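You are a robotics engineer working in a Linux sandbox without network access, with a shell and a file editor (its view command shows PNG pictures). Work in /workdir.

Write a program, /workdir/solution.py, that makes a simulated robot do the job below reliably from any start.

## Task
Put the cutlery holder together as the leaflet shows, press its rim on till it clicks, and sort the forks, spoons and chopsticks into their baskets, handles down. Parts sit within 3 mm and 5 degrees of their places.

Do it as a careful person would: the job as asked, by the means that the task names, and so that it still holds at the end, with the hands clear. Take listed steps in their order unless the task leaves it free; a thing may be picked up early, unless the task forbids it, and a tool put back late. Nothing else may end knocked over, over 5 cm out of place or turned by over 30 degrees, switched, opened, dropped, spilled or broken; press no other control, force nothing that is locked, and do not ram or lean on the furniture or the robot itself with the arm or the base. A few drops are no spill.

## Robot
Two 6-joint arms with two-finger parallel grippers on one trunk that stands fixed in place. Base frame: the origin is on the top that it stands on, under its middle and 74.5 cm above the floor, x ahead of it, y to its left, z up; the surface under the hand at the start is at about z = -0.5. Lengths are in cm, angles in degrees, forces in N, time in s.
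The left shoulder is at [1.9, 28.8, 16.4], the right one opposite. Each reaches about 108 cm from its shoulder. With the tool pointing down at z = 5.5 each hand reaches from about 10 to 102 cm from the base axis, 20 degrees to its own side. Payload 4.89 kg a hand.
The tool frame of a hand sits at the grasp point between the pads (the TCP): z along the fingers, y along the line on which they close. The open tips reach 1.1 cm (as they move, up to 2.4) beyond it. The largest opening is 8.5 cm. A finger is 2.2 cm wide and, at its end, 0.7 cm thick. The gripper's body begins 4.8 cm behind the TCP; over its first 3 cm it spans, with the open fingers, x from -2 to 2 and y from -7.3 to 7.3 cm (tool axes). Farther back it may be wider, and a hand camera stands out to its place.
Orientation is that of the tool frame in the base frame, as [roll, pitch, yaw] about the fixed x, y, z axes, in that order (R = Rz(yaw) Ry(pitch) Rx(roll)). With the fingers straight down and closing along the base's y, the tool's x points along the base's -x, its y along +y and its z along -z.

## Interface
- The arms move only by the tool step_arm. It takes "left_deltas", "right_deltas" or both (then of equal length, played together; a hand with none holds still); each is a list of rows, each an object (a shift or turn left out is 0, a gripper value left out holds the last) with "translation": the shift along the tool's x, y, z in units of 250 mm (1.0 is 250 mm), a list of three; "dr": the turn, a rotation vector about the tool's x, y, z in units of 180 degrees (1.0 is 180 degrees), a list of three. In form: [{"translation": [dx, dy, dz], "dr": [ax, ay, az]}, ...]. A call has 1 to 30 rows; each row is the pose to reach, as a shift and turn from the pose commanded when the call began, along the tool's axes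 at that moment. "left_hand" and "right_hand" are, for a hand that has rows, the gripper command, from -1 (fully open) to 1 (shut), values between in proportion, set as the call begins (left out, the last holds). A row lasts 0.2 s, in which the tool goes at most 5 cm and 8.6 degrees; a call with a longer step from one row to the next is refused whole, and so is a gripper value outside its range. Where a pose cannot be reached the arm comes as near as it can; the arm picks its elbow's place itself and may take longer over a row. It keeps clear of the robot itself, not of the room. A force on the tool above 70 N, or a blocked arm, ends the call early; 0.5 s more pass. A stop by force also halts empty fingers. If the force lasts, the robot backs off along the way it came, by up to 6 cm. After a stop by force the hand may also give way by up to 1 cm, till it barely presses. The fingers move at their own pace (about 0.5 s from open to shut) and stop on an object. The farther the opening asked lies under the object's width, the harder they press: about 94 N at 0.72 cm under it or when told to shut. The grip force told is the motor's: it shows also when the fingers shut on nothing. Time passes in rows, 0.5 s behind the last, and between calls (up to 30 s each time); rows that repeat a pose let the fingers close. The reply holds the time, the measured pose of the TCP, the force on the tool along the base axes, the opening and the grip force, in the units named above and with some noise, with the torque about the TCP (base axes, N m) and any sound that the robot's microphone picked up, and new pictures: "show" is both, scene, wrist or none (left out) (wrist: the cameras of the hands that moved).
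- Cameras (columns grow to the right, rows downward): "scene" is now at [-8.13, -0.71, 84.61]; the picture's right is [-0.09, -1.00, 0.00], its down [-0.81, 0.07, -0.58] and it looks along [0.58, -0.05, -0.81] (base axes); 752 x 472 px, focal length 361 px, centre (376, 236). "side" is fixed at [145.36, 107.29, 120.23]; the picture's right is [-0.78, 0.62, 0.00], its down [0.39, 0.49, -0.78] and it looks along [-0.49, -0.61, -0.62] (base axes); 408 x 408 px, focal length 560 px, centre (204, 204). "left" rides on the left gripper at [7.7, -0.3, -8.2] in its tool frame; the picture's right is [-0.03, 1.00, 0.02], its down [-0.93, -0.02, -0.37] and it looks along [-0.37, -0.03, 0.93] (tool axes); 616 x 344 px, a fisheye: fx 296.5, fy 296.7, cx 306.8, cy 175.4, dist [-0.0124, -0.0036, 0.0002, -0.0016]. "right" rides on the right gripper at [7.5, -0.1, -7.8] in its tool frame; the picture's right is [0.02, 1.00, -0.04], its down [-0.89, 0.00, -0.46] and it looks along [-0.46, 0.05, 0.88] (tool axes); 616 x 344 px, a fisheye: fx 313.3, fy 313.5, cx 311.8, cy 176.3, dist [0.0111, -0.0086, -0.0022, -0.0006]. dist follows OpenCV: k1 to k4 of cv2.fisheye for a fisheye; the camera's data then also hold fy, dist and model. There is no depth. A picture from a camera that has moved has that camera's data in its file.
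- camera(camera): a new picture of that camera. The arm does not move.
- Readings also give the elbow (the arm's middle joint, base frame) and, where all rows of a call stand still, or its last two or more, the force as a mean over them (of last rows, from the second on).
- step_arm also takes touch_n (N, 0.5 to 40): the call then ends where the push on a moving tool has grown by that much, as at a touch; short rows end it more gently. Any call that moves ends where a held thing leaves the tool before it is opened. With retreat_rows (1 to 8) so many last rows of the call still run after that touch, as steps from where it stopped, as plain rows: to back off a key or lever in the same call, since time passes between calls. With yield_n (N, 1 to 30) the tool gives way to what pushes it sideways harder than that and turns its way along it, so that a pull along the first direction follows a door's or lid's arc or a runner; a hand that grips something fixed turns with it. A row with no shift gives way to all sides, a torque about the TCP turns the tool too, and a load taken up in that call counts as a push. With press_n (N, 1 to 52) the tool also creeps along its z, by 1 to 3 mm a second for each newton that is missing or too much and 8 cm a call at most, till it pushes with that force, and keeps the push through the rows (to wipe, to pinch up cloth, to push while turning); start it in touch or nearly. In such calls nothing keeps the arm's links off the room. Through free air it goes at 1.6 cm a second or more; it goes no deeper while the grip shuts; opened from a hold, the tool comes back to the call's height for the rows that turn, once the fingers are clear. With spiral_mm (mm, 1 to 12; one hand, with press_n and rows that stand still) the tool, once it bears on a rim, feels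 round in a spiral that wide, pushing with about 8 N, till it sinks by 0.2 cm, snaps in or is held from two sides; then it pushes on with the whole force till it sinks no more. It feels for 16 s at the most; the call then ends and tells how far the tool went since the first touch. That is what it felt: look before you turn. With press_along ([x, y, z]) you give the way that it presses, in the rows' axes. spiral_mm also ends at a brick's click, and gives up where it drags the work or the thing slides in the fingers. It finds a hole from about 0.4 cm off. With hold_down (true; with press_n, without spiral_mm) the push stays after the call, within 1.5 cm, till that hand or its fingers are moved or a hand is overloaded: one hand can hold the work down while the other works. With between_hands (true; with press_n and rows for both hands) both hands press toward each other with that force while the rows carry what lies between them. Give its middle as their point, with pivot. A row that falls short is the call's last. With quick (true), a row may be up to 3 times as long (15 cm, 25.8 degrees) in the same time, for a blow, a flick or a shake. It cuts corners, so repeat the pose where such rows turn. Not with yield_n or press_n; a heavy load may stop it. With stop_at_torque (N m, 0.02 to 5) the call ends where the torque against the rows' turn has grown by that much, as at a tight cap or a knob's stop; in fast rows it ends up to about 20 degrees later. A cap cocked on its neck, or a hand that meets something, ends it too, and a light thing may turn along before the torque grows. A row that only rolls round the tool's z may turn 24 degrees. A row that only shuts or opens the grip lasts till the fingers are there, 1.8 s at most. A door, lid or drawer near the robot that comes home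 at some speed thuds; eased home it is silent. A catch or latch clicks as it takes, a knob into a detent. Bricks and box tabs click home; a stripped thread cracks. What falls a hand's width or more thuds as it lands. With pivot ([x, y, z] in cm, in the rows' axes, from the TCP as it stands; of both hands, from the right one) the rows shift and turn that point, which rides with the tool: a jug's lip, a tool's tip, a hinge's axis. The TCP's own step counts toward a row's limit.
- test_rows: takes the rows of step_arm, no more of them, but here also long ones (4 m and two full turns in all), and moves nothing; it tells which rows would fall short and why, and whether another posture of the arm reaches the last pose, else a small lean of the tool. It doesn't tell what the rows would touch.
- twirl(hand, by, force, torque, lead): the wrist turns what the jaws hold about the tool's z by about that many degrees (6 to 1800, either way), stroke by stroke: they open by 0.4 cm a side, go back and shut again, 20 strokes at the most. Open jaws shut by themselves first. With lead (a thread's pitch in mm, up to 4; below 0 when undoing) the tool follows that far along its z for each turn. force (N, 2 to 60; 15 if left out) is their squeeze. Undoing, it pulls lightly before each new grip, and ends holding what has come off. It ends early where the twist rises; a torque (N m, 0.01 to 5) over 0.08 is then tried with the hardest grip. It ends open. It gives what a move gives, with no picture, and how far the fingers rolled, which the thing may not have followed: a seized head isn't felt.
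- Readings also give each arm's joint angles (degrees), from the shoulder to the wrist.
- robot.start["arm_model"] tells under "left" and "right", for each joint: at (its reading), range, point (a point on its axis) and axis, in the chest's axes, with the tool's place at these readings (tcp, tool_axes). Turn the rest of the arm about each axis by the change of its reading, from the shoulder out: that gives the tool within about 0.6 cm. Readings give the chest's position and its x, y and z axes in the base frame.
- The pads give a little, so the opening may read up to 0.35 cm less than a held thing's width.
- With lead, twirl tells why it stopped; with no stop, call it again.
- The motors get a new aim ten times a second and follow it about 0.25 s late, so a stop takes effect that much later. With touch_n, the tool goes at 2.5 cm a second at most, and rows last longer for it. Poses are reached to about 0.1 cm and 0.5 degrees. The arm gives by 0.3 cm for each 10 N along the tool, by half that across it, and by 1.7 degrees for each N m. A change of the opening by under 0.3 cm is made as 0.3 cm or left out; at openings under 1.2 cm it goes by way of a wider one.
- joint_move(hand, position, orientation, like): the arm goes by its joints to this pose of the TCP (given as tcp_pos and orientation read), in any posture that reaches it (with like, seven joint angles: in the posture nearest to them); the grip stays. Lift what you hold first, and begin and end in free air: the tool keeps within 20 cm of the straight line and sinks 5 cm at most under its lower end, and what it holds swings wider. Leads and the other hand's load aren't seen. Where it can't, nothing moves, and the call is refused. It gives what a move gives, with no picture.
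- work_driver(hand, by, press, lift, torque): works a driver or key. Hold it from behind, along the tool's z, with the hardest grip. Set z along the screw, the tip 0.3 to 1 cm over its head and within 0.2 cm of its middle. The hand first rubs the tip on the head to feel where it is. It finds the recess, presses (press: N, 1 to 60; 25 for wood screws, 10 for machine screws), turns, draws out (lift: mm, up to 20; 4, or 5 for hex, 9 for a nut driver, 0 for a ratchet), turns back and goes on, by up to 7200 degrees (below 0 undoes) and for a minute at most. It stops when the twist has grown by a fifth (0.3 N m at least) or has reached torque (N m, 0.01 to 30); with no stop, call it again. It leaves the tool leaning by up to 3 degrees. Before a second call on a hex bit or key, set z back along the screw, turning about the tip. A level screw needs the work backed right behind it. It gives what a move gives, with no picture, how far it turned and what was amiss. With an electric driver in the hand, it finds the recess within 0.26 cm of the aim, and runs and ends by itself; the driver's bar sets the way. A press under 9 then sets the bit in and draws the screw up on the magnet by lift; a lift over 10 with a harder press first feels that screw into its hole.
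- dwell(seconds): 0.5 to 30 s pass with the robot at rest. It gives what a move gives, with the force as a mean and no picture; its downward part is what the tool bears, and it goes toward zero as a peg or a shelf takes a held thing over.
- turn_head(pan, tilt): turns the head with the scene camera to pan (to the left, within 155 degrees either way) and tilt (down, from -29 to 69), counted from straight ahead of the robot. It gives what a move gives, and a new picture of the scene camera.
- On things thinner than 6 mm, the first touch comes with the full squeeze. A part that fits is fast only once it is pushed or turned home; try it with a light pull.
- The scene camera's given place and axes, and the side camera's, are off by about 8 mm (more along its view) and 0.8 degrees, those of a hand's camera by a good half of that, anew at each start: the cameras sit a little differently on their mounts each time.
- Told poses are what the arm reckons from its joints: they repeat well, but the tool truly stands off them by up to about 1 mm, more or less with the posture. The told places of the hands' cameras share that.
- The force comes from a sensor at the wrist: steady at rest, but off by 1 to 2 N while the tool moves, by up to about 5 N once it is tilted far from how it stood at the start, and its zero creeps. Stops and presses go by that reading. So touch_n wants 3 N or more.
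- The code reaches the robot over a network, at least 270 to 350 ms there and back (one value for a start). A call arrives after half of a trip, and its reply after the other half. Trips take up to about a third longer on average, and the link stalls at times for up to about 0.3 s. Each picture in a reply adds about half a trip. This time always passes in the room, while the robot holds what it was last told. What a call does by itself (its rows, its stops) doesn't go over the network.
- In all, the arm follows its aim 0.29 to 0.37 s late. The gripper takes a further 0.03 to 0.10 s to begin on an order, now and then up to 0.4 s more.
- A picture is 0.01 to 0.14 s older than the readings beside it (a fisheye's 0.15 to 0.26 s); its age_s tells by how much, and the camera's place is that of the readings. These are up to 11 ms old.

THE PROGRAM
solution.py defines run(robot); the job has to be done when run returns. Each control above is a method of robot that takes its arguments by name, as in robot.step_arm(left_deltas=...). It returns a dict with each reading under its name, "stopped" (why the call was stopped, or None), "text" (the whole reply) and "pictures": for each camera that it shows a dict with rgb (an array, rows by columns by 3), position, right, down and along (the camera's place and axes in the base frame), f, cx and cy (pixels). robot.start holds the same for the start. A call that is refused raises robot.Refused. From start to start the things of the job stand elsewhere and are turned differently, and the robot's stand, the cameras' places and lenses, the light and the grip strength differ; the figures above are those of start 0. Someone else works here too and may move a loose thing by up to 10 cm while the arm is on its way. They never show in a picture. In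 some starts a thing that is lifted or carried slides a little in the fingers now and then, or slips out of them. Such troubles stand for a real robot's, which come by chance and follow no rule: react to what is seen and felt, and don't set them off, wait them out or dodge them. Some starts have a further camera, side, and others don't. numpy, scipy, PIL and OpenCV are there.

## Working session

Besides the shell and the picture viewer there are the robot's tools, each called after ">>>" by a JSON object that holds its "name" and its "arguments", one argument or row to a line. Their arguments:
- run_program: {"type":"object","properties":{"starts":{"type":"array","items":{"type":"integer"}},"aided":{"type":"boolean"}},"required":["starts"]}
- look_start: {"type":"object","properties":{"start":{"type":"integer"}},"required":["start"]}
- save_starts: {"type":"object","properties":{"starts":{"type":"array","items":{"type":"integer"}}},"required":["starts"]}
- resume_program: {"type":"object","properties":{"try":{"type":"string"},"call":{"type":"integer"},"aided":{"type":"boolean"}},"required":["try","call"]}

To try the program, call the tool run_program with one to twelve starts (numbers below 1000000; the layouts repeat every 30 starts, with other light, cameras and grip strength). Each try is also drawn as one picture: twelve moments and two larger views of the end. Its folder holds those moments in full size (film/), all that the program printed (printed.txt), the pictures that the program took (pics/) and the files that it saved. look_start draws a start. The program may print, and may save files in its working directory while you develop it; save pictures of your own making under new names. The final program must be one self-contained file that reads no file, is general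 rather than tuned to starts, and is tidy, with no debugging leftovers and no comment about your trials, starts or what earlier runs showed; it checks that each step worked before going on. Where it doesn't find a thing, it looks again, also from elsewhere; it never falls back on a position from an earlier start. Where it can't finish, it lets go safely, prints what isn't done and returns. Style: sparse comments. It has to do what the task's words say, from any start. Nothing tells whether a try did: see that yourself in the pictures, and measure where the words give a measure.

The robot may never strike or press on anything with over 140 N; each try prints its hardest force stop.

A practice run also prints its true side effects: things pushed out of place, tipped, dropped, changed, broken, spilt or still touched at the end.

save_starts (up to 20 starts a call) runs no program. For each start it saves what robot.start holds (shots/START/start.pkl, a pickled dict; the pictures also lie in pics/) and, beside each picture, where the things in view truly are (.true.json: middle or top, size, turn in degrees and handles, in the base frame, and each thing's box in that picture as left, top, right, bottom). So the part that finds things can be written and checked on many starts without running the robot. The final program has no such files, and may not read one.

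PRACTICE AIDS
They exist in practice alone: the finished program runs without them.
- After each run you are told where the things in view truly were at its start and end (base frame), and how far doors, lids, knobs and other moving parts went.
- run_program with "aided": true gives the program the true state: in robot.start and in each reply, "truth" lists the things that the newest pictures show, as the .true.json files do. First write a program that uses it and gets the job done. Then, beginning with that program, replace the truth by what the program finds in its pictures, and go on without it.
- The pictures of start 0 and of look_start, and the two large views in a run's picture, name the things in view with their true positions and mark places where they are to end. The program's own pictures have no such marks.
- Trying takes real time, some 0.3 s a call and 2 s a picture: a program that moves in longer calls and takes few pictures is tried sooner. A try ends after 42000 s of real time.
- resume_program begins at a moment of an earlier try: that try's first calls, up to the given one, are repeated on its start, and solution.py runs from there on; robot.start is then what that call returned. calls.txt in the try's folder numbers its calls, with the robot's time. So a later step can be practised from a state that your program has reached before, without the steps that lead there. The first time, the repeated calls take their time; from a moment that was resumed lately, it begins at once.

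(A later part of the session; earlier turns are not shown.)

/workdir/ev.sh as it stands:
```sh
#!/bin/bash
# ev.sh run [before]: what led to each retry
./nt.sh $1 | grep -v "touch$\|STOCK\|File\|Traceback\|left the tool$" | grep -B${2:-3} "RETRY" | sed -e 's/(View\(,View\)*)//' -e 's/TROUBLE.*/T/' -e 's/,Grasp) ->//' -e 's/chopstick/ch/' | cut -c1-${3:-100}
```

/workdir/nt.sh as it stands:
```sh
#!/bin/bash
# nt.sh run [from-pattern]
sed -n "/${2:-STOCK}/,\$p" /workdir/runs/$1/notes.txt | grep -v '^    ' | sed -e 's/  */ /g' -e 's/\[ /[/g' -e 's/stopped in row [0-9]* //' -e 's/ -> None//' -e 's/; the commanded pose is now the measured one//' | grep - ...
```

>>> {"name": "run_program", "arguments": {
  "starts": [236,266,296,239,240,241]
}}

```text
start 236: the program ran to its end; ended at 1628 s after 667 calls; force stops 0; side effects: none; picture: runs/036_start236/film.png
truly, at the start (base frame, cm): steel sleeve middle [69.2, -8.5, 4.8], turned 78.0 degrees; green chopstick basket middle [38.2, -31.3, 5.8], turned -68.0 degrees; red chopstick middle [48.6, -34.9, 1.7], turned 92.0 degrees; red chopstick middle [44.7, -34.9, 1.7], turned 95.0 degrees; red chopstick middle [53.6, 27.9, 1.7], turned -97.0 degrees; red chopstick middle [49.4, 27.7, 1.7], turned -94.0 degrees; blue spoon basket middle [38.8, -44.0, 5.8], turned -41.0 degrees; cream spoon middle [59.1, -40.0, 1.2], turned 10.0 degrees; cream spoon middle [58.8, -27.9, 1.2], turned 148.0 degrees; cream spoon middle [66.2, 13.5, 1.2], turned -154.0 degrees; cream spoon middle [64.3, 36.8, 1.2], turned -4.0 degrees; red fork basket middle [43.3, 21.0, 5.8], turned -4.0 degrees; cream fork middle [59.4, -46.6, 1.2], turned -7.0 degrees; cream fork middle [59.7, -34.9, 1.2], turned -179.0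 degrees; cream fork middle [65.6, 19.0, 1.2], turned 18.0 degrees; cream fork middle [67.1, 26.7, 1.2], turned -171.0 degrees
truly, at the end (base frame, cm): steel sleeve middle [51.6, -3.9, 5.4], turned 85.0 degrees; green chopstick basket middle [50.9, -11.6, 6.4], turned -95.0 degrees; red chopstick middle [52.2, -13.3, 12.2], turned 176.0 degrees; red chopstick middle [49.2, -13.2, 12.2], turned 176.0 degrees; red chopstick middle [49.6, -9.7, 12.2], turned 176.0 degrees; red chopstick middle [52.5, -9.9, 12.2], turned 176.0 degrees; blue spoon basket middle [51.7, -3.8, 6.4], turned -95.0 degrees; cream spoon middle [52.4, -2.1, 9.5], turned -178.0 degrees; cream spoon middle [49.2, -5.7, 9.5], turned -175.0 degrees; cream spoon middle [52.1, -5.8, 9.5], turned 179.0 degrees; cream spoon middle [49.5, -2.1, 9.5], turned -168.0 degrees; red fork basket middle [52.3, 3.8, 6.4], turned -95.0 degrees; cream fork middle [53.1, 5.9, 9.9], turned 162.0 degrees; cream fork middle [52.8, 2.2, 9.9], turned 165.0 degrees; cream fork middle [50.1, 5.8, 9.8], turned 173.0 degrees; cream fork middle [49.8, 1.8, 9.8], turned -163.0 degrees
The holder is assembled and the cutlery is sorted.
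real 2084 s, cpu 79 s

start 266: the program ran to its end; ended at 1619 s after 675 calls; force stops 0; side effects: none; picture: runs/036_start266/film.png
truly, at the start (base frame, cm): steel sleeve middle [69.2, -8.5, 4.8], turned 78.0 degrees; green chopstick basket middle [38.2, -31.3, 5.8], turned -68.0 degrees; red chopstick middle [48.6, -34.9, 1.7], turned 92.0 degrees; red chopstick middle [44.7, -34.9, 1.7], turned 95.0 degrees; red chopstick middle [53.6, 27.9, 1.7], turned -97.0 degrees; red chopstick middle [49.4, 27.7, 1.7], turned -94.0 degrees; blue spoon basket middle [38.8, -44.0, 5.8], turned -41.0 degrees; cream spoon middle [59.1, -40.0, 1.2], turned 10.0 degrees; cream spoon middle [58.8, -27.9, 1.2], turned 148.0 degrees; cream spoon middle [66.2, 13.5, 1.2], turned -154.0 degrees; cream spoon middle [64.3, 36.8, 1.2], turned -4.0 degrees; red fork basket middle [43.3, 21.0, 5.8], turned -4.0 degrees; cream fork middle [59.4, -46.6, 1.2], turned -7.0 degrees; cream fork middle [59.7, -34.9, 1.2], turned -179.0 degrees; cream fork middle [65.6, 19.0, 1.2], turned 18.0 degrees; cream fork middle [67.1, 26.7, 1.2], turned -171.0 degrees
truly, at the end (base frame, cm): steel sleeve middle [51.6, -3.8, 5.4], turned 85.0 degrees; green chopstick basket middle [50.9, -11.5, 6.4], turned -95.0 degrees; red chopstick middle [52.1, -13.5, 12.2], turned -170.0 degrees; red chopstick middle [49.2, -13.3, 12.2], turned -170.0 degrees; red chopstick middle [49.6, -9.6, 12.2], turned -170.0 degrees; red chopstick middle [52.5, -9.9, 12.2], turned -170.0 degrees; blue spoon basket middle [51.7, -3.8, 6.4], turned -94.0 degrees; cream spoon middle [49.5, -1.9, 9.5], turned 176.0 degrees; cream spoon middle [52.5, -2.0, 9.5], turned 179.0 degrees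; cream spoon middle [52.1, -5.9, 9.5], turned -175.0 degrees; cream spoon middle [49.2, -5.9, 9.5], turned -163.0 degrees; red fork basket middle [52.3, 3.9, 6.4], turned -95.0 degrees; cream fork middle [53.0, 5.7, 9.8], turned 173.0 degrees; cream fork middle [52.7, 2.0, 9.8], turned 176.0 degrees; cream fork middle [50.2, 6.1, 9.9], turned 164.0 degrees; cream fork middle [49.9, 1.8, 9.9], turned -164.0 degrees
The holder is assembled and the cutlery is sorted.
real 2107 s, cpu 82 s

start 296: the program ran to its end; ended at 1795 s after 749 calls; force stops 0; side effects: none; picture: runs/036_start296/film.png
truly, at the start (base frame, cm): steel sleeve middle [69.2, -8.5, 4.8], turned 78.0 degrees; green chopstick basket middle [38.2, -31.3, 5.8], turned -68.0 degrees; red chopstick middle [48.6, -34.9, 1.7], turned 93.0 degrees; red chopstick middle [44.7, -34.9, 1.7], turned 96.0 degrees; red chopstick middle [53.6, 27.9, 1.7], turned -97.0 degrees; red chopstick middle [49.4, 27.8, 1.7], turned -94.0 degrees; blue spoon basket middle [38.8, -43.9, 5.8], turned -41.0 degrees; cream spoon middle [59.1, -40.0, 1.2], turned 10.0 degrees; cream spoon middle [58.8, -27.9, 1.2], turned 148.0 degrees; cream spoon middle [66.2, 13.5, 1.2], turned -154.0 degrees; cream spoon middle [64.3, 36.9, 1.2], turned -4.0 degrees; red fork basket middle [43.3, 21.0, 5.8], turned -4.0 degrees; cream fork middle [59.5, -46.6, 1.2], turned -7.0 degrees; cream fork middle [59.7, -34.9, 1.2], turned -179.0 degrees; cream fork middle [65.6, 19.0, 1.2], turned 18.0 degrees; cream fork middle [67.1, 26.8, 1.2], turned -171.0 degrees
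truly, at the end (base frame, cm): steel sleeve middle [51.6, -3.9, 5.4], turned 85.0 degrees; green chopstick basket middle [51.0, -11.6, 6.4], turned -95.0 degrees; red chopstick middle [52.2, -13.5, 12.2], turned -151.0 degrees; red chopstick middle [49.4, -13.3, 12.2], turned -5.0 degrees; red chopstick middle [52.6, -10.0, 12.2], turned -77.0 degrees; red chopstick middle [49.6, -9.7, 12.2], turned -151.0 degrees; blue spoon basket middle [51.6, -3.9, 6.4], turned -95.0 degrees; cream spoon middle [49.5, -1.5, 9.5], turned 153.0 degrees; cream spoon middle [52.4, -1.7, 9.5], turned 158.0 degrees; cream spoon middle [52.0, -5.9, 9.5], turned 178.0 degrees; cream spoon middle [49.1, -6.0, 9.5], turned -163.0 degrees; red fork basket middle [52.1, 3.7, 6.4], turned -95.0 degrees; cream fork middle [52.9, 6.0, 9.8], turned 153.0 degrees; cream fork middle [52.5, 1.9, 9.8], turned 175.0 degrees; cream fork middle [49.9, 5.8, 9.8], turned 175.0 degrees; cream fork middle [49.6, 2.1, 9.8], turned 175.0 degrees
Trying again: the chopstick slipped out of the fingers.
Trying again: the spoon slid in the fingers.
The holder is assembled and the cutlery is sorted.
real 2305 s, cpu 114 s

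start 239: the program ran to its end; ended at 1485 s after 629 calls; force stops 0; side effects: none; picture: runs/036_start239/film.png
truly, at the start (base frame, cm): steel sleeve middle [60.5, -9.9, 4.3], turned -102.0 degrees; green chopstick basket middle [36.9, 28.1, 5.3], turned 162.0 degrees; red chopstick middle [41.5, -41.0, 1.2], turned -99.0 degrees; red chopstick middle [37.6, -40.7, 1.2], turned 83.0 degrees; red chopstick middle [46.6, 21.3, 1.2], turned -86.0 degrees; red chopstick middle [43.1, 21.8, 1.2], turned 85.0 degrees; blue spoon basket middle [31.6, -35.8, 5.3], turned -175.0 degrees; cream spoon middle [54.8, -44.4, 0.7], turned 173.0 degrees; cream spoon middle [54.5, -33.5, 0.7], turned -13.0 degrees; cream spoon middle [59.7, 7.6, 0.7], turned -10.0 degrees; cream spoon middle [56.3, 20.0, 0.7], turned -177.0 degrees; red fork basket middle [29.9, -57.2, 4.9], turned 17.0 degrees; cream fork middle [54.2, -49.8, 0.7], turned 168.0 degrees; cream fork middle [52.4, -39.8, 0.7], turned 2.0 degrees; cream fork middle [56.9, 12.0, 0.7], turned -3.0 degrees; cream fork middle [57.6, 33.6, 0.4], turned -123.0 degrees
truly, at the end (base frame, cm): steel sleeve middle [44.8, -9.6, 4.9], turned -95.0 degrees; green chopstick basket middle [44.1, -17.3, 5.9], turned 85.0 degrees; red chopstick middle [42.7, -15.4, 11.7], turned -160.0 degrees; red chopstick middle [42.5, -19.0, 11.7], turned -160.0 degrees; red chopstick middle [45.3, -19.3, 11.7], turned -160.0 degrees; red chopstick middle [45.6, -15.7, 11.7], turned -160.0 degrees; blue spoon basket middle [44.8, -9.6, 5.9], turned 85.0 degrees; cream spoon middle [42.8, -12.0, 9.0], turned -122.0 degrees; cream spoon middle [45.2, -11.9, 9.0], turned -163.0 degrees; cream spoon middle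 [46.7, -8.0, 9.0], turned -5.0 degrees; cream spoon middle [42.7, -8.1, 9.0], turned -164.0 degrees; red fork basket middle [45.5, -1.9, 5.9], turned 85.0 degrees; cream fork middle [44.1, -4.1, 9.4], turned -75.0 degrees; cream fork middle [47.1, -3.7, 9.4], turned -5.0 degrees; cream fork middle [47.1, -0.7, 9.4], turned -132.0 degrees; cream fork middle [43.3, 0.3, 9.4], turned 169.0 degrees
The holder is assembled and the cutlery is sorted.
real 1960 s, cpu 76 s

start 240: the program ran to its end; ended at 870 s after 328 calls; force stops 0; side effects: none; picture: runs/036_start240/film.png
truly, at the start (base frame, cm): steel sleeve middle [66.1, -1.9, 4.5], turned -92.0 degrees; green chopstick basket middle [36.3, 36.1, 5.5], turned 89.0 degrees; red chopstick middle [52.1, -33.2, 1.4], turned -88.0 degrees; red chopstick middle [48.1, -32.8, 1.4], turned -77.0 degrees; red chopstick middle [46.2, 30.0, 1.4], turned 88.0 degrees; red chopstick middle [42.7, 29.2, 1.4], turned -90.0 degrees; blue spoon basket middle [41.0, -26.0, 5.5], turned 106.0 degrees; cream spoon middle [62.8, -34.8, 0.9], turned -11.0 degrees; cream spoon middle [66.6, -22.2, 0.9], turned 20.0 degrees; cream spoon middle [57.9, 19.3, 0.9], turned -175.0 degrees; cream spoon middle [60.0, 29.7, 0.9], turned 4.0 degrees; red fork basket middle [37.6, -44.9, 5.3], turned 113.0 degrees; cream fork middle [65.9, -41.5, 0.9], turned -1.0 degrees; cream fork middle [62.6, -29.8, 0.9], turned 0.0 degrees; cream fork middle [60.5, 23.1, 0.9], turned 175.0 degrees; cream fork middle [56.6, 39.4, 0.9], turned 136.0 degrees
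truly, at the end (base frame, cm): steel sleeve middle [50.1, -1.5, 5.1], turned -85.0 degrees; green chopstick basket middle [50.9, -9.3, 6.1], turned 95.0 degrees; red chopstick middle [53.0, -33.2, 1.1], turned -102.0 degrees; red chopstick middle [49.1, -32.8, 2.5], turned -88.0 degrees; red chopstick middle [46.2, 30.0, 1.4], turned 88.0 degrees; red chopstick middle [42.7, 29.2, 1.4], turned -90.0 degrees; blue spoon basket middle [49.7, -21.7, 3.9], turned 95.0 degrees; cream spoon middle [62.8, -34.8, 0.9], turned -11.0 degrees; cream spoon middle [66.6, -22.2, 0.9], turned 20.0 degrees; cream spoon middle [57.9, 19.3, 0.9], turned -175.0 degrees; cream spoon middle [60.0, 29.7, 0.9], turned 4.0 degrees; red fork basket middle [37.6, -44.9, 5.3], turned 113.0 degrees; cream fork middle [65.9, -41.5, 0.9], turned -1.0 degrees; cream fork middle [62.6, -29.8, 0.9], turned 0.0 degrees; cream fork middle [60.5, 23.1, 0.9], turned 175.0 degrees; cream fork middle [56.6, 39.4, 0.9], turned 136.0 degrees
Trying again: the blue basket slipped out of the fingers.
Trying again: the fingers missed the blue basket.
Trying again: the fingers missed the blue basket.
Trying again: the fingers missed the blue basket.
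Trying again: the fingers missed the blue basket.
Trying again: the fingers missed the blue basket.
Trying again: the fingers missed the blue basket.
Gave up fitting the blue basket: the fingers missed the blue basket.
Not done: fitting the blue basket, fitting the red basket, fitting the rim, pressing the rim on, sorting chopstick 1, sorting chopstick 2, sorting chopstick 3, sorting chopstick 4, sorting spoon 1, sorting spoon 2, sorting spoon 3, sorting spoon 4, sorting fork 1, sorting fork 2, sorting fork 3, sorting fork 4.
real 1073 s, cpu 198 s

start 241: the program ran to its end; ended at 1705 s after 709 calls; force stops 0; side effects: none; picture: runs/036_start241/film.png
truly, at the start (base frame, cm): steel sleeve middle [59.6, -2.8, 4.6], turned -87.0 degrees; green chopstick basket middle [32.3, -36.6, 5.6], turned -70.0 degrees; red chopstick middle [45.5, -34.5, 1.4], turned -91.0 degrees; red chopstick middle [41.4, -35.1, 1.4], turned -86.0 degrees; red chopstick middle [42.3, 27.8, 1.4], turned 92.0 degrees; red chopstick middle [38.9, 27.7, 1.4], turned 91.0 degrees; blue spoon basket middle [53.4, 41.7, 5.6], turned 123.0 degrees; cream spoon middle [58.9, -37.4, 0.9], turned 11.0 degrees; cream spoon middle [57.5, -24.9, 0.9], turned 169.0 degrees; cream spoon middle [53.2, 15.1, 0.9], turned 13.0 degrees; cream spoon middle [55.8, 27.8, 0.9], turned 168.0 degrees; red fork basket middle [34.5, -46.7, 5.6], turned -163.0 degrees; cream fork middle [57.1, -44.9, 1.0], turned -22.0 degrees; cream fork middle [56.9, -30.7, 1.0], turned -6.0 degrees; cream fork middle [52.8, 22.7, 1.0], turned 177.0 degrees; cream fork middle [51.6, 33.4, 1.0], turned 19.0 degrees
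truly, at the end (base frame, cm): steel sleeve middle [44.7, -3.4, 5.2], turned -87.0 degrees; green chopstick basket middle [45.1, -11.2, 6.2], turned -87.0 degrees; red chopstick middle [46.7, -13.0, 12.0], turned 83.0 degrees; red chopstick middle [46.5, -9.4, 12.0], turned 83.0 degrees; red chopstick middle [43.5, -9.5, 12.0], turned 83.0 degrees; red chopstick middle [43.7, -13.1, 12.0], turned 83.0 degrees; blue spoon basket middle [44.7, -3.5, 6.2], turned 93.0 degrees; cream spoon middle [45.2, -1.3, 9.2], turned 170.0 degrees; cream spoon middle [45.4, -5.5, 9.2], turned -173.0 degrees; cream spoon middle [42.3, -1.4, 9.2], turned 165.0 degrees; cream spoon middle [42.5, -5.9, 9.2], turned -155.0 degrees; red fork basket middle [44.4, 4.2, 6.2], turned -87.0 degrees; cream fork middle [45.0, 2.6, 9.6], turned -179.0 degrees; cream fork middle [44.8, 6.2, 9.6], turned 177.0 degrees; cream fork middle [42.5, 1.7, 9.7], turned -131.0 degrees; cream fork middle [42.0, 6.1, 9.6], turned 178.0 degrees
The holder is assembled and the cutlery is sorted.
real 2246 s, cpu 86 s
```

```bash
cd /workdir && ./ev.sh 036_start240 80 220; ls runs/036_start240; wc -l src/*.py
```

```text
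#60 PLAN sleeve right tilt 0 open 8.5 cost 1.4
#62 confirm (sleeve[66.14 -1.89 0.33][0. 0. -2.],) -> True
#64 confirm (sleeve[66.15 -1.91 0.33][0. 0. -2.],) -> True
#68 shut right 6.8
#69 take (right,sleeve[66.15 -1.91 0.33][0. 0. -2.]
#71 load sleeve [0. 0.05 0.03][0.4 0. -0.2] 0.70 1 0
#75 seat [0.06 0.07 0.07][0.1 -0.1 -0.2] [-1. 1.2 2.4]
#82 holder [0.06 0.01 0. ][0. 0. -0.1] 0.84
#82 sits sleeve 0.84
#82 PLAN green basket left tilt 0 open 3.0 cost 2.0
#85 confirm (green basket[36.27 36.13 0.31][0.2 -0.4 -1.3],) -> True
#88 confirm (green basket[36.25 36.11 0.24][0.1 0.1 -1.2],) -> True
#92 shut left 0.4
#93 take (left,green basket[36.25 36.11 0.24][0.1 0.1 -1.2]
#95 load green basket [-0.01 -0.05 0.01][-0.5 0. 0. ] 0.87 1 0
#100 seat [0.02 -0.06 -0.04][0.3 0. 0.4] [0. 0.4 1.5]
#107 holder [-0.02 -0.09 0. ][0. 0. 0.3] 0.79
#107 sits green basket 0.77
#107 PLAN blue basket right tilt 0 open 3.0 cost 1.2
#112 confirm (blue basket[40.98 -26. 0.33][0.2 0.2 16.3],) -> True
#115 confirm (blue basket[40.99 -26.01 0.23][-0. 0.4 16.2],) -> True
#119 shut right 0.4
#120 LOST blue basket 0.0 [41.08 -26. 15.43][143.3 -107.6 -0.5]
#120 RETRY the blue basket slipped out of the fingers
#127 holder [0. -0.03 0. ][0. 0. -0.1] 0.61
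#127 sits blue basket 0.32
#141 holder [0. 0.01 0. ][0. 0. 0.1] 0.83
#141 PLAN blue basket right tilt 72 open 8.5 cost 30.0
#143 confirm (blue basket[44.76 -21.51 3.84][-10.8 89.2 -2. ],) -> True
#145 confirm (blue basket[44.76 -21.64 3.92][-11.8 89.6 -2.7],) -> True
#149 shut right 7.96
#151 RETRY the fingers missed the blue basket
#156 holder [-0.02 -0. 0. ][0. 0. -0.] 0.59
#156 sits blue basket 0.28
#170 holder [0.03 0.03 0. ][0. 0. 0.1] 0.80
#170 PLAN blue basket right tilt 72 open 8.5 cost 31.5
#172 confirm (blue basket[44.77 -21.6 3.81][-10.8 88.8 -2.1],) -> True
#174 confirm (blue basket[44.76 -21.75 3.93][-12. 89.5 -2.7],) -> True
#178 shut right 7.92
#180 RETRY the fingers missed the blue basket
#185 holder [-0.01 -0.01 0. ][0. 0. -0.] 0.60
#185 sits blue basket 0.25
#199 holder [0.02 0.04 0. ][0. 0. 0.1] 0.83
#199 PLAN blue basket left tilt -72 open 8.5 cost 31.5
#202 confirm (blue basket[44.75 -21.81 4.02][-13. 88.2 -3.1],) -> True
#204 confirm (blue basket[44.76 -21.89 3.97][-13.6 88.6 -3.8],) -> True
#208 shut left 7.81
#210 RETRY the fingers missed the blue basket
#215 holder [0.03 0.03 0. ][0. 0. 0.2] 0.59
#215 sits blue basket 0.27
#228 holder [-0. 0.01 0. ][0. 0. -0.1] 0.77
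#228 PLAN blue basket right tilt 72 open 8.5 cost 32.2
#230 confirm (blue basket[44.7 -21.86 3.81][-11.1 89.1 -2.2],) -> True
#232 confirm (blue basket[44.69 -22.03 3.98][-12.5 89.9 -2.7],) -> True
#236 shut right 7.96
#238 RETRY the fingers missed the blue basket
#243 holder [-0.05 -0.02 0. ][0. 0. -0.2] 0.60
#243 sits blue basket 0.20
#257 holder [0.05 0.03 0. ][0. 0. 0.1] 0.80
#257 PLAN blue basket left tilt -72 open 8.5 cost 32.2
#260 confirm (blue basket[44.8 -22.06 4.08][-13.3 87.6 -2.8],) -> True
#262 confirm (blue basket[44.78 -22.16 3.97][-13.7 88.2 -3.4],) -> True
#266 shut left 7.85
#268 RETRY the fingers missed the blue basket
#273 holder [0.06 0.03 0. ][0. 0. 0.2] 0.58
#273 sits blue basket 0.24
#287 holder [-0.02 -0.04 0. ][0. 0. -0.1] 0.83
#287 PLAN blue basket left tilt -90 open 8.5 cost 20.8
#290 confirm (blue basket[44.78 -22.2 4.05][-14.1 87.9 -2.8],) -> True
#292 confirm (blue basket[44.76 -22.24 3.99][-14. 88.9 -3.2],) -> True
#296 shut left 7.78
#298 RETRY the fingers missed the blue basket
#303 holder [-0.02 0. 0. ][0. 0. -0.] 0.59
#303 sits blue basket 0.25
#316 holder [-0. -0. 0.][0. 0. -0.1] 0.76
#316 PLAN blue basket right tilt 54 open 8.5 cost 12.5
#318 confirm (blue basket[44.65 -22.1 3.9 ][-11.1 89.2 -3.5],) -> True
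#320 confirm (blue basket[44.65 -22.13 3.92][-11.1 89. -3.7],) -> True
#324 shut right 7.88
#326 RETRY the fingers missed the blue basket
calls.txt
film
film.png
log.pkl
notes.txt
pics
printed.txt
solution.py
  116 src/10_geom.py
  305 src/20_vision.py
   50 src/25_search.py
  311 src/30_things.py
  374 src/40_arm.py
  232 src/50_cell.py
   74 src/55_grasps.py
  542 src/60_job.py
 2004 total
```

```bash
cd /workdir && cat src/60_job.py
```

```text
# ---------------------------------------------------------------- handling

class Plan:
    """Which arm takes which thing how, and the way (a row of its poses) that it then goes."""

    def __init__(self, cost=np.inf, thing=None, arm=None, grasp=None, way=None):
        self.cost, self.thing, self.arm, self.grasp, self.way = cost, thing, arm, grasp, way

    def __lt__(self, other):
        return self.cost < other.cost

    def __bool__(self):
        return bool(np.isfinite(self.cost))


def way_down(pose, height=7):
    return np.array([shift(z=height) @ pose, pose])


class Handling:
    """Taking things up and setting them down."""

    def __init__(self, cell):
        self.cell, self.last_grasp = cell, None

    def costs(self, thing, ways, grasps):
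        """For each arm, grasp and way how awkward it is; infinite where it can't be done."""
        costs = np.zeros((2, len(grasps), len(ways))) + [[grasp.cost] for grasp in grasps]
        for i, arm in enumerate(self.cell.arms):
            for opening in {grasp.opening for grasp in grasps}:
                chosen = [j for j, grasp in enumerate(grasps) if grasp.opening == opening]
                poses = np.array([way @ grasps[j].pose for j in chosen for way in ways])
                room = arm.room(poses, opening, [thing, "mat"])
                angles = np.nan_to_num(arm.linkage.angles(poses[:, -1]))
                strain = (((angles - [0, 10, 110, 0, 0, 0]) / [60, 45, 70, 90, 70, 170]) ** 2).sum(1)
                tightness = np.where(room > 0, 3 * (0.8 - room).clip(0), np.inf)
                costs[i, chosen] += (strain + tightness).reshape(len(chosen), -1)
        return costs

    def grip_frame(self, thing):
        """The thing's pose, raised as far as needed to keep the finger tips off what it lies on."""
        ground = self.cell.level
        if apply(thing.pose, thing.shape.points())[:, 2].min() < ground - 0.6 * MAT:
            ground -= MAT
        return shift(z=max(0, ground - thing.place[2])) @ thing.pose

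    def choose(self, thing, grasps, ways, way_costs):
        total = self.costs(thing, [way_down(self.grip_frame(thing))], grasps) + way_costs
        lifted = shift(z=4.5) @ thing.pose
        boxes, tools = [box.at(lifted) for box in thing.shape.boxes], lifted @ [grasp.pose for grasp in grasps]
        for arm, costs in zip(self.cell.arms, total):
            costs += 10 * (4.2 - arm.elbow_room(boxes, tools)[:, None]).clip(0, 3)
        i, j, k = np.unravel_index(total.argmin(), total.shape)
        return Plan(total.min(), thing, self.cell.arms[i], grasps[j], ways[k])

    def plans(self, kind, ways, dislike):
        """The best direct plan; failing that, the best plan to lay a thing where it can be taken better."""
        things = self.cell.loose(kind)
        if not things:
            raise Trouble(f"no {kind.name} was found")
        final = [grasp for grasp in GRASPS[kind] if grasp.final]
        placing = {shape: self.costs(thing, ways @ shape.upright(), [grasp.holding(0.8) for grasp in final]) + dislike
                   for shape, thing in {thing.shape: thing for thing in things}.items()}
        turning = [[gap(thing.pose, way[-1] @ thing.shape.upright())[1] / 90 for way in ways] for thing in things]
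        direct = min(self.choose(thing, final, ways, placing[thing.shape] + turns)
                     for thing, turns in zip(things, turning))
        if direct:
            return direct, Plan()
        detour = min(self.detour(thing, final, placing[thing.shape].min(2, keepdims=True)) for thing in things)
        if not detour and tilt_of(things[0].pose) > 45:
            righting = [grasp for grasp in GRASPS[kind] if tilt_of(grasp.pose) > 120]
            detour = self.detour(things[0], righting, 10, shift(*-things[0].middle) @ things[0].pose)
        return direct, detour

    def detour(self, thing, next_grasps, next_costs, attitude=np.eye(4)):
        spots, grasps = self.free_spots(thing, attitude), GRASPS[thing.kind]
        taking = self.costs(thing, [way_down(self.grip_frame(thing))], grasps).min((0, 2))
        grasps = [grasp for grasp, cost in zip(grasps, taking) if np.isfinite(cost)]
        if not spots or not grasps:
            return Plan()
        onward = (self.costs(thing, spots, next_grasps) + next_costs).min((0, 1))
        best = np.argsort(onward)[:max(12, 1000 // len(grasps))]
        spots = [spots[k] for k in best]
        laying = self.costs(thing, spots, [grasp.holding(1.5) for grasp in grasps])
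        return self.choose(thing, grasps, spots, laying + onward[best])

    def free_spots(self, thing, attitude=np.eye(4)):
        tray, points, others = self.cell.tray.pose, apply(attitude, thing.shape.points(2)), self.cell.all_but(thing)
        spots = [flat(x, y, -points[:, 2].min(), yaw)
                 for x in (12, 15, -9.5) for y in (0, -8, 8) for yaw in range(0, 360, 30)]
        on_mat = [tray @ spot for spot in spots if abs(apply(spot, points)[:, 0] - 3).max() < 16]
        return [way_down(spot @ attitude) for spot in on_mat if others.distances(apply(spot, points)).min() > 2]

    def fetch(self, kind, ways, dislike=0.0):
        """Takes up a thing of this kind so that it can go one of these ways."""
        for _ in range(7):
            direct, detour = self.plans(kind, ways, dislike)
            plan = direct or detour
            if plan.cost >= LAST_RESORT and self.make_room(lambda: min(self.plans(kind, ways, dislike))):
                continue
            if not plan:
                break
            if self.take(plan):
                if direct:
                    return direct.arm, direct.way
                self.set_down(detour.arm, [detour.way[-1] @ detour.grasp.shut_pose])
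        raise Trouble(f"the {kind.name} is out of reach")

    def inspect(self, arm, thing, tool):
        """A close picture, from where the other things hide this one least."""
        arm.grip(WIDEST)
        target, across = apply(thing.pose, (0, 0, thing.shape.boxes[0].high[2])), yaw_of(tool @ turn(z=90))
        points, others = apply(thing.pose, thing.shape.points()), self.cell.all_but(thing)
        offsets = cone(25, 22, (across, across + 180))
        offsets.sort(key=lambda offset: np.linalg.norm(target + offset - arm.linkage.base))
        offsets += [offset for slant in (10, 30, 45, 60) for far in (30, 22)
                    for offset in cone(far, slant, range(180, -180, -45))]
        offsets.sort(key=lambda offset: round(3 * others.hide(target + offset, points).mean()))
        view = arm.look(target, offsets, near=tool)
        if view is None:
            raise Trouble(f"the {arm.name} camera cannot get a close look")
        return view

    def confirm(self, thing, views):
        """Fits the thing to close views. False if it lies elsewhere, on its other face, or is of another kind."""
        expected, shape, kind = thing.pose, thing.shape, thing.kind
        thing.pose, score = thing.on_either_face(lambda face: kind.refit(face, views, expected))
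        if score < 0.5 or 0 < agreement(thing.shape, views[-1:], thing.pose) < 0.4:
            self.cell.things.remove(thing)
            raise Trouble(f"the {thing.name} is not where it was")
        twin = LOOKALIKES.get(kind)
        if twin and twin.refit(twin.shape, views, thing.pose)[1] > score + 0.05:
            thing.name, thing.shape, thing.kind = twin.name, twin.shape, twin
        return thing.shape is shape and displacement(shape, expected, thing.pose) < 2

    def take(self, plan):
        """False if a close look shows that the thing lies otherwise than the plan has it."""
        arm, thing, grasp, self.last_grasp = plan.arm, plan.thing, plan.grasp, plan.grasp
        views = [self.inspect(arm, thing, thing.pose @ grasp.pose)]
        if not self.confirm(thing, views):
            return False
        arm.grip(grasp.opening)
        arm.travel(shift(z=5.5) @ self.grip_frame(thing) @ grasp.pose)
        if not self.confirm(thing, views + [arm.picture()]):
            return False
        tool = self.grip_frame(thing) @ grasp.pose
        arm.glide((shift(*3.4 * thing.pose[:3, 2]) if tilt_of(thing.pose) < 45 else shift(z=4.5)) @ tool)
        touched = arm.feel(tool, 5, 0.4) and (gap(arm.pose, tool)[0] < 0.4 or arm.feel(tool, 5, 0.2))
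        if not touched and thing.kind in PIECES:
            if apply(thing.pose, thing.shape.point(grasp.point[0]))[2] < self.grip_frame(thing)[2, 3] + 0.6:
                arm.feel(shift(z=-0.4) @ tool, 3, 0.1)
        if gap(arm.pose, tool)[0] < 0.7:
            error = inv(arm.pose) @ thing.pose @ grasp.pose
            arm.hold = twist([error[0, 3], 0, error[2, 3], 0, rotvec(error)[1], 0]) @ inv(grasp.shut_pose)
            arm.source = arm.pose
            if max(grasp.width - 0.45, 0.26) < arm.grip(0) < grasp.width + 0.45:
                arm.load, arm.held_width = thing, arm.width
                arm.lift()
                return True
        arm.grip(grasp.opening)
        arm.rise(7)
        raise Trouble(f"the fingers missed the {thing.name}")

    def set_down(self, arm, tools, height=4):
        """Lowers the load from this height to the first of these poses of the tool that can be reached."""
        for tool in tools:
            above = shift(z=height) @ tool
            if arm.room([line(above, shift(z=1) @ tool)], arm.width, ["mat"])[0] > -0.2:
                if sum(gap(arm.pose, above)) < 2 or arm.reach(above):
                    arm.feel(tool, 4, 0.25)
                    return self.let_go(arm)
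        raise Trouble(f"there is no place to set the {arm.load.name} down")

    def let_go(self, arm):
        thing = arm.load
        thing.pose, arm.load = arm.pose @ arm.hold, None
        arm.grip(min(arm.width + 1.5, WIDEST))
        arm.rise(6)

    def view_piece(self, arm):
        """A piece in the hand shows well only from the side, to the other hand's camera."""
        watcher, middle = arm.other, (arm.pose @ arm.hold)[:3, 3]
        watcher.grip(WIDEST)
        views = [watcher.look(middle, [offset for far, slant in ((22, 65), (25, 50), (32, 60), (34, 40))
                                       for offset in cone(far, slant, arm.linkage.inward * np.array(bearings))])
                 for bearings in ((125, 140, 110), (85, 70, 55))]
        if not watcher.park() or not any(views):
            raise Trouble(f"the {arm.load.name} in the hand cannot be seen")
        return [view for view in views if view]

    def check_load(self, arm, views, least):
        """Sees how the load now sits between the fingers; a shift under `least` is put down to the cameras."""
        thing, pose = arm.load, arm.pose @ arm.hold
        slack = (1, 0.1, 0.5, 1, 8, 0.5) if abs(arm.hold[1, 1]) > 0.7 else (0.1, 1, 1, 5, 0.3, 0.3)

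        def fit(face):
            fits = [refine(face.on_any_ground(), views, pose, slack, reaches)
                    for reaches in ((4, 3, 2), (9, 6, 3, 2), (16, 10, 6, 3, 2))]
            if best_fit(fits)[1] < 0.7 or displacement(face, pose, best_fit(fits)[0]) > 0.25:
                slides = [twist([x, 0, z + 1, 0, pitch, 0]) @ shift(z=-1)
                          for x in (-0.7, 0, 0.7) for z in (-0.7, 0, 0.7) for pitch in range(-24, 25, 8)]
                fits += [refine(face.on_any_ground(), views, arm.pose @ slide @ arm.hold, slack) for slide in slides]
            return best_fit(fits, 0.06)

        seen, score = thing.on_either_face(fit)
        moved = displacement(thing.shape, pose, seen)
        note('load', thing.name, ps(inv(pose) @ seen), '%.2f' % score, len(views), thing.kind.faces.index(thing.shape))
        if score < (0.33 if moved < 0.5 else 0.42) or thing.kind not in PIECES and gap(pose, seen)[1] > 4:
            raise Trouble(f"the {thing.name} is not in the hand as it was")
        if moved > least:
            arm.hold = inv(arm.pose) @ seen

    def make_room(self, replan):
        """Slides the leaflet's stand aside, to where it hinders the arms least. False if it is best left alone."""
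        cell, options = self.cell, []
        start = cell.leaflet.pose
        for distance in (0, 6, -6, 11, -11, 16, -16, 21, -21):
            goal = shift(*distance * cell.tray.pose[:3, 1]) @ start
            if not distance or abs(goal[1, 3]) < 13 and self.leaflet_stops(goal):
                cell.set_leaflet(goal)
                rest = [self.choose(thing, GRASPS[thing.kind], [None], 0).cost for thing in cell.loose(*KINDS)]
                bother = 2 * bool(distance) + abs(distance) / 8
                options.append(Plan(replan().cost + np.minimum(rest, 10).sum() + bother, way=goal))
                cell.set_leaflet(start)
        if min(options) is options[0]:
            return False
        self.move_leaflet(min(options).way)
        return True

    def plan_slide(self, start, goal):
        cell, leaflet = self.cell, self.cell.leaflet
        actual, costs = leaflet.pose, 0
        way = [blend(start, goal, share) for share in np.linspace(0, 1, 5)]
        foot = Boxes([LEAFLET_FOOT.at(pose) for pose in way])
        if any(foot.distances(apply(thing.pose, thing.shape.points(2))).min() < 0.3 for thing in cell.loose(*KINDS)):
            return Plan()
        cell.set_leaflet(start, way)
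        for leaflet.pose in way:
            costs = costs + self.costs(None, [leaflet.pose @ SHEET @ way_down(np.eye(4), 6)], LEAFLET_GRASPS)
        cell.set_leaflet(actual)
        i, j, _ = np.unravel_index(costs.argmin(), costs.shape)
        return Plan(costs.min(), leaflet, cell.arms[i], LEAFLET_GRASPS[j], way)

    def leaflet_stops(self, goal):
        """Where the hand lets go of the leaflet on its way: at the goal only, if one grip will do."""
        for count in (2, 3, 4):
            stops = [blend(self.cell.leaflet.pose, goal, share) for share in np.linspace(0, 1, count)]
            if all(map(self.plan_slide, stops, stops[1:])):
                return stops[1:]
        return []

    def move_leaflet(self, goal):
        for stop in self.leaflet_stops(goal) or [goal]:
            self.slide_leaflet(stop)

    def slide_leaflet(self, goal):
        plan = self.plan_slide(self.cell.leaflet.pose, goal)
        if not plan:
            raise Trouble("the leaflet cannot be moved")
        arm, leaflet, grasp = plan.arm, plan.thing, plan.grasp
        tool = leaflet.pose @ SHEET @ grasp.pose
        away = shift(*6 * (leaflet.pose @ SHEET)[:3, 2])
        self.cell.set_leaflet(leaflet.pose, plan.way)
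        grasp.cost += 3
        arm.grip(grasp.opening)
        arm.travel(away @ tool)
        try:
            if not arm.feel(tool, 4):
                arm.grip(0)
                arm.rise(0.4)
                note('lifted', arm.reading('contact_force'), arm.reading('moment'))
                arm.feel(shift(z=0.4) @ goal @ SHEET @ grasp.pose, 15)
                arm.feel(shift(z=-0.4) @ arm.pose, 15)
                self.cell.set_leaflet(shift(*(arm.pose - tool)[:2, 3]) @ leaflet.pose)
                grasp.cost -= 3
        finally:
            arm.grip(grasp.opening)
            arm.glide(away @ arm.pose)
        note('leaflet', ps(leaflet.pose))
        arm.grip(WIDEST)
        self.cell.set_leaflet(self.cell.measure_leaflet(arm))
        note('leaflet', ps(leaflet.pose))


# ---------------------------------------------------------------- the job

Step = namedtuple("Step", "name action check")


class Job(Handling):
    def __init__(self, cell):
        super().__init__(cell)
        self.troubles, self.leaflet_home = 0, None

    def attempt(self, action, check, tries=8):
        """Repeats an action till the check finds it done."""
        reason = None
        for _ in range(tries):
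            try:
                if reason:
                    print(f"Trying again: {reason}.")
                    self.tidy_up()
                    if check():
                        return
                    self.cell.look_again(130 * self.troubles)
                    self.troubles += 1
                action()
                if check():
                    return
                reason = Trouble("it did not end in its place")
            except Trouble as trouble:
                reason = trouble
            if self.last_grasp:
                self.last_grasp.cost += 1.5
                self.last_grasp = None
            note('RETRY', reason)
        raise reason

    def tidy_up(self):
        for arm in self.cell.arms:
            if arm.load:
                overhang = 12 if arm.load.kind in PIECES else 0  # a piece may have slid or swung down
                arm.go(shift(z=overhang) @ arm.pose)
                elsewhere = [way[-1] @ inv(arm.hold) for way in self.free_spots(arm.load)]
                self.set_down(arm, [arm.source, *elsewhere], 4 + 1.7 * overhang)
            if arm.pose[2, 3] < self.cell.level + 16:
                arm.go(shift(z=self.cell.level + 17 - arm.pose[2, 3]) @ arm.pose)

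    def nearest_arm(self, place):
        return min(self.cell.arms, key=lambda arm: np.linalg.norm(arm.pose[:3, 3] - place))

    def place_part(self, kind, seat, height):
        target = self.cell.tray.pose @ seat
        arm, (high, low) = self.fetch(kind, [way_down(target @ flat(0, 0, height, yaw), 2.5) for yaw in (0, 180)])

        def standoff():
            return (arm.pose @ arm.hold)[2, 3] - target[2, 3]

        def lower():
            touched = arm.feel(shift(z=-standoff() - 0.5) @ arm.pose, 6, 0.35)
            note('seat', ps(inv(target) @ arm.pose @ arm.hold), arm.reading('contact_force'))
            return touched and -0.4 < standoff() < 0.25

        arm.travel(high @ inv(arm.hold))
        for _ in range(3):
            self.check_load(arm, [arm.picture()], 0.5 if kind is SLEEVE else 0.25)
            arm.glide(low @ inv(arm.hold), 1)
            arm.step([low @ inv(arm.hold)] * 2)
            if lower() or lower() or arm.press(12, spiral_mm=3) and lower():
                arm.load.shape = kind.shape.on_any_ground()
                return self.let_go(arm)
            arm.rise(height + 2.5 - standoff(), 1)
        raise Trouble(f"the {kind.name} does not go into its place")

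    def view_holder(self, arm, seat):
        top = apply(self.cell.tray.pose, (0, seat[1, 3] / 2, HOLDER_HEIGHT))
        arm.grip(WIDEST)
        views = [arm.look(top, cone(22, 20, bearings) + cone(28, 20, bearings) + cone(32, 35, bearings))
                 for bearings in ((150, -150, 90), (-60, 60, -90))]
        return [view for view in views if view]

    def check_holder(self, free_arm, views):
        """Slanting views serve only to tell that the holder has stayed put; in doubt it is viewed from above."""
        cell, expected = self.cell, self.cell.tray.pose
        pose, score = cell.fit_holder(views, cell.stage)
        note('glance', ps(inv(expected) @ pose), '%.2f' % score)
        if score < 0.6 or displacement(TRAY.shape, expected, pose) > 0.7:
            shows = cell.track_holder(self.view_holder(free_arm, SEATS[1]), least=0.3) or score > 0.4
            if not free_arm.park() or not shows or displacement(TRAY.shape, expected, cell.tray.pose) > 1.5:
                raise Trouble("the holder is not where it was")

    def part_is_home(self, kind, seat):
        cell, views = self.cell, self.view_holder(self.nearest_arm((self.cell.tray.pose @ seat)[:3, 3]), seat)
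        if kind is RIM:
            cell.track_holder(views, BASKET_ROW, least=0.3)
            if gap(cell.fit_holder(views, STAGES[RIM])[0], cell.tray.pose)[0] > 0.33:
                return False
        if not cell.track_holder(views, STAGES[kind]) or not kind.sits_at(views, cell.tray.pose @ seat):
            return False
        cell.settle(kind, cell.tray.pose @ seat)
        return True

    def press_rim(self):
        """Presses on each cross bar, harder and harder till the rim has clicked."""
        arm = self.nearest_arm(self.cell.tray.place)
        arm.grip(0)
        for y in (-PITCH / 2, PITCH / 2):
            tools = [self.cell.tray.pose @ pointing((0, y, HOLDER_HEIGHT + tip_reach(0)), yaw)
                     for yaw in (0, 90, 180, 270)]
            blocked = arm.room([[shift(z=3) @ tool] for tool in tools], 0) < 0
            tool = tools[(arm.effort(tools) + 999 * blocked).argmin()]
            arm.travel(shift(z=3) @ tool)
            if not arm.feel(shift(z=-0.6) @ tool, 4, 0.25) or gap(arm.pose, tool)[0] > 0.45:
                arm.rise(4)
                raise Trouble("the rim was not felt where it was seen")
            note('rim', ps(inv(tool) @ arm.pose), arm.reading('contact_force'))
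            for force in (25, 35, 45, 52):
                arm.press(force, 10)
                if self.rim_has_clicked():
                    break
            note('rim', force, ps(inv(tool) @ arm.pose), arm.reading('contact_force'))
            arm.rise(3)

    def rim_has_clicked(self):
        return "snap" in self.cell.sounds or "click" in self.cell.sounds

    def way_in(self, slot, swing, lean):
        """An upright piece's poses: beside the holder, over the slot, at its mouth, and inside."""
        return np.array([self.cell.tray.pose @ slot @ shift(x, 0, BASKET_HEIGHT + z) @ turn(x=-tilt) @ turn(z=swing)
                         for x, z, tilt in ((8.5, 3.2, lean), (0, 3.2, lean), (0, -0.5, lean), (0, -5.2, 0))])

    def place_piece(self, kind, seat, slot):
        cell, swings = self.cell, np.array([0, 4, 10, 20, 30, -10, -20])
        lean = 7 if slot[1] > 0 and kind is not CHOPSTICK else 0
        ways = [self.way_in(seat @ shift(*slot), swing, lean) for swing in swings]
        arm, way = self.fetch(kind, ways, abs(swings) / 4)
        beside, over, mouth, inside = inv(cell.tray.pose) @ way

        def tool(stage):
            return cell.tray.pose @ stage @ arm.load.shape.upright() @ inv(arm.hold)

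        arm.travel(tool(beside))
        for least in (0.25, 0.0):
            views = self.view_piece(arm)
            self.check_load(arm, views, least)
            arm.glide(tool(beside))
            self.check_holder(arm.other, [*views, arm.picture()])
            arm.glide(tool(over))
            if not arm.feel(tool(mouth), 4, 0.25):
                arm.feel(tool(inside), 4, 0.25)
            note('in', (arm.pose - tool(inside))[:3, 3], arm.reading('contact_force'), arm.width)
            if gap(arm.pose, tool(inside))[0] < 1.5:
                return self.leave_in_slot(arm)
            arm.glide(tool(over), 1)
            arm.glide(tool(beside))
        raise Trouble(f"the {kind.name} does not go into its slot")

    def leave_in_slot(self, arm):
        """Lets go and draws back level over the basket's tab, so that a head resting on the fingers slides off."""
        self.cell.things.remove(arm.load)
        arm.load = None
        arm.grip(arm.width + 0.8)
        fingers, back = arm.outfit()[arm.outfit()[:, 2] > -2], unit(-arm.pose[:2, 2])
        lowest = (apply(arm.pose, fingers[:, :3])[:, 2] - fingers[:, 3]).min()
        over_tab = lowest - (self.cell.level + TRAY_FLOOR + TAB_HEIGHT)
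        if over_tab < 0.7:
            arm.rise(0.8 - over_tab, 0.5)
        arm.glide(shift(*4.5 * back) @ arm.pose, 0.5)
        arm.glide(shift(*2.5 * back, 7) @ arm.pose)

    def piece_is_home(self, kind, basket, seat, slot):
        cell = self.cell
        cell.settle(kind, cell.tray.pose @ seat @ shift(*slot))
        for swing in (0, 30, -30):
            mouth = apply(cell.tray.pose @ seat, (*slot, BASKET_HEIGHT))
            arm = self.nearest_arm(mouth)
            arm.grip(WIDEST)
            view = arm.look(mouth, [offset for far in (27, 32) for slant in (20, 12, 4)
                                    for offset in cone(far, slant, [yaw_of(cell.tray.pose) + swing])])
            if view and cell.track_holder([view], least=0.3):
                if basket.is_filled(view, cell.tray.pose @ seat, slot):
                    note('stands', kind.name, ps(cell.tray.pose), apply(seat, (*slot, 0))[:2])
                    return True
                cell.forget(kind, cell.tray.pose @ seat @ shift(*slot))
                return False
        raise Trouble("the holder is not where it was")

    def assembly_steps(self):
        parts = [(basket, seat, SLEEVE_HEIGHT + 0.5) for basket, seat in zip(BASKETS, SEATS)]
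        steps = [Step(f"fitting the {kind.name}", partial(self.place_part, kind, seat, height),
                      partial(self.part_is_home, kind, seat))
                 for kind, seat, height in [(SLEEVE, SEATS[1], 1.5), *parts, (RIM, RIM_SEAT, 3.1)]]
        return steps + [Step("pressing the rim on", self.press_rim, self.rim_has_clicked)]

    def sorting_steps(self, kind, basket, seat):
        return [Step(f"sorting {kind.name} {number}", partial(self.place_piece, kind, seat, slot),
                     partial(self.piece_is_home, kind, basket, seat, slot)) for number, slot in enumerate(SLOTS, 1)]

    def begin(self, tries=3):
        try:
            self.cell.get_bearings()
            self.leaflet_home = self.cell.leaflet.pose
        except Trouble:
            note('RETRY', _tb.format_exc().splitlines()[-1])
            if tries == 1:
                raise
            self.begin(tries - 1)

    def work_off(self, steps):
        """Does the steps in their order and strikes them off the list. False if one had to be given up."""
        try:
            while steps:
                self.attempt(steps[0].action, steps[0].check)
                steps.pop(0)
        except Trouble as trouble:
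            print(f"Gave up {steps[0].name}: {trouble}.")
            self.empty_hands()
        return not steps

    def empty_hands(self):
        try:
            self.tidy_up()
        except Trouble:
            for arm in self.cell.arms:
                if arm.load:
                    arm.feel(shift(z=self.cell.level - arm.pose[2, 3]) @ arm.pose, 4)
                    self.let_go(arm)

    def leaflet_is_home(self):
        return self.leaflet_home is None or gap(self.cell.leaflet.pose, self.leaflet_home)[0] < 2

    def put_leaflet_back(self):
        if not self.leaflet_is_home():
            self.attempt(partial(self.move_leaflet, self.leaflet_home), self.leaflet_is_home)

    def finish(self):
        for chore in (self.empty_hands, self.put_leaflet_back, *(arm.park for arm in self.cell.arms)):
            try:
                chore()
            except Trouble as trouble:
                print(f"Not tidied up: {trouble}.")

    def do(self):
        assembly, sorting = self.assembly_steps(), list(map(self.sorting_steps, PIECES, BASKETS, SEATS))
        try:
            self.begin()
            if self.work_off(assembly):
                for steps in 2 * sorting:  # a piece may come free once the others are gone
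                    self.work_off(steps)
        except Exception as error:
            note(_tb.format_exc())
            print(f"Stopped: {error}.")
        if self.cell.tray:
            self.finish()
        left = ", ".join(step.name for steps in (assembly, *sorting) for step in steps)
        print(f"Not done: {left}." if left else "The holder is assembled and the cutlery is sorted.")


def run(robot):
    Job(Cell(robot)).do()
```

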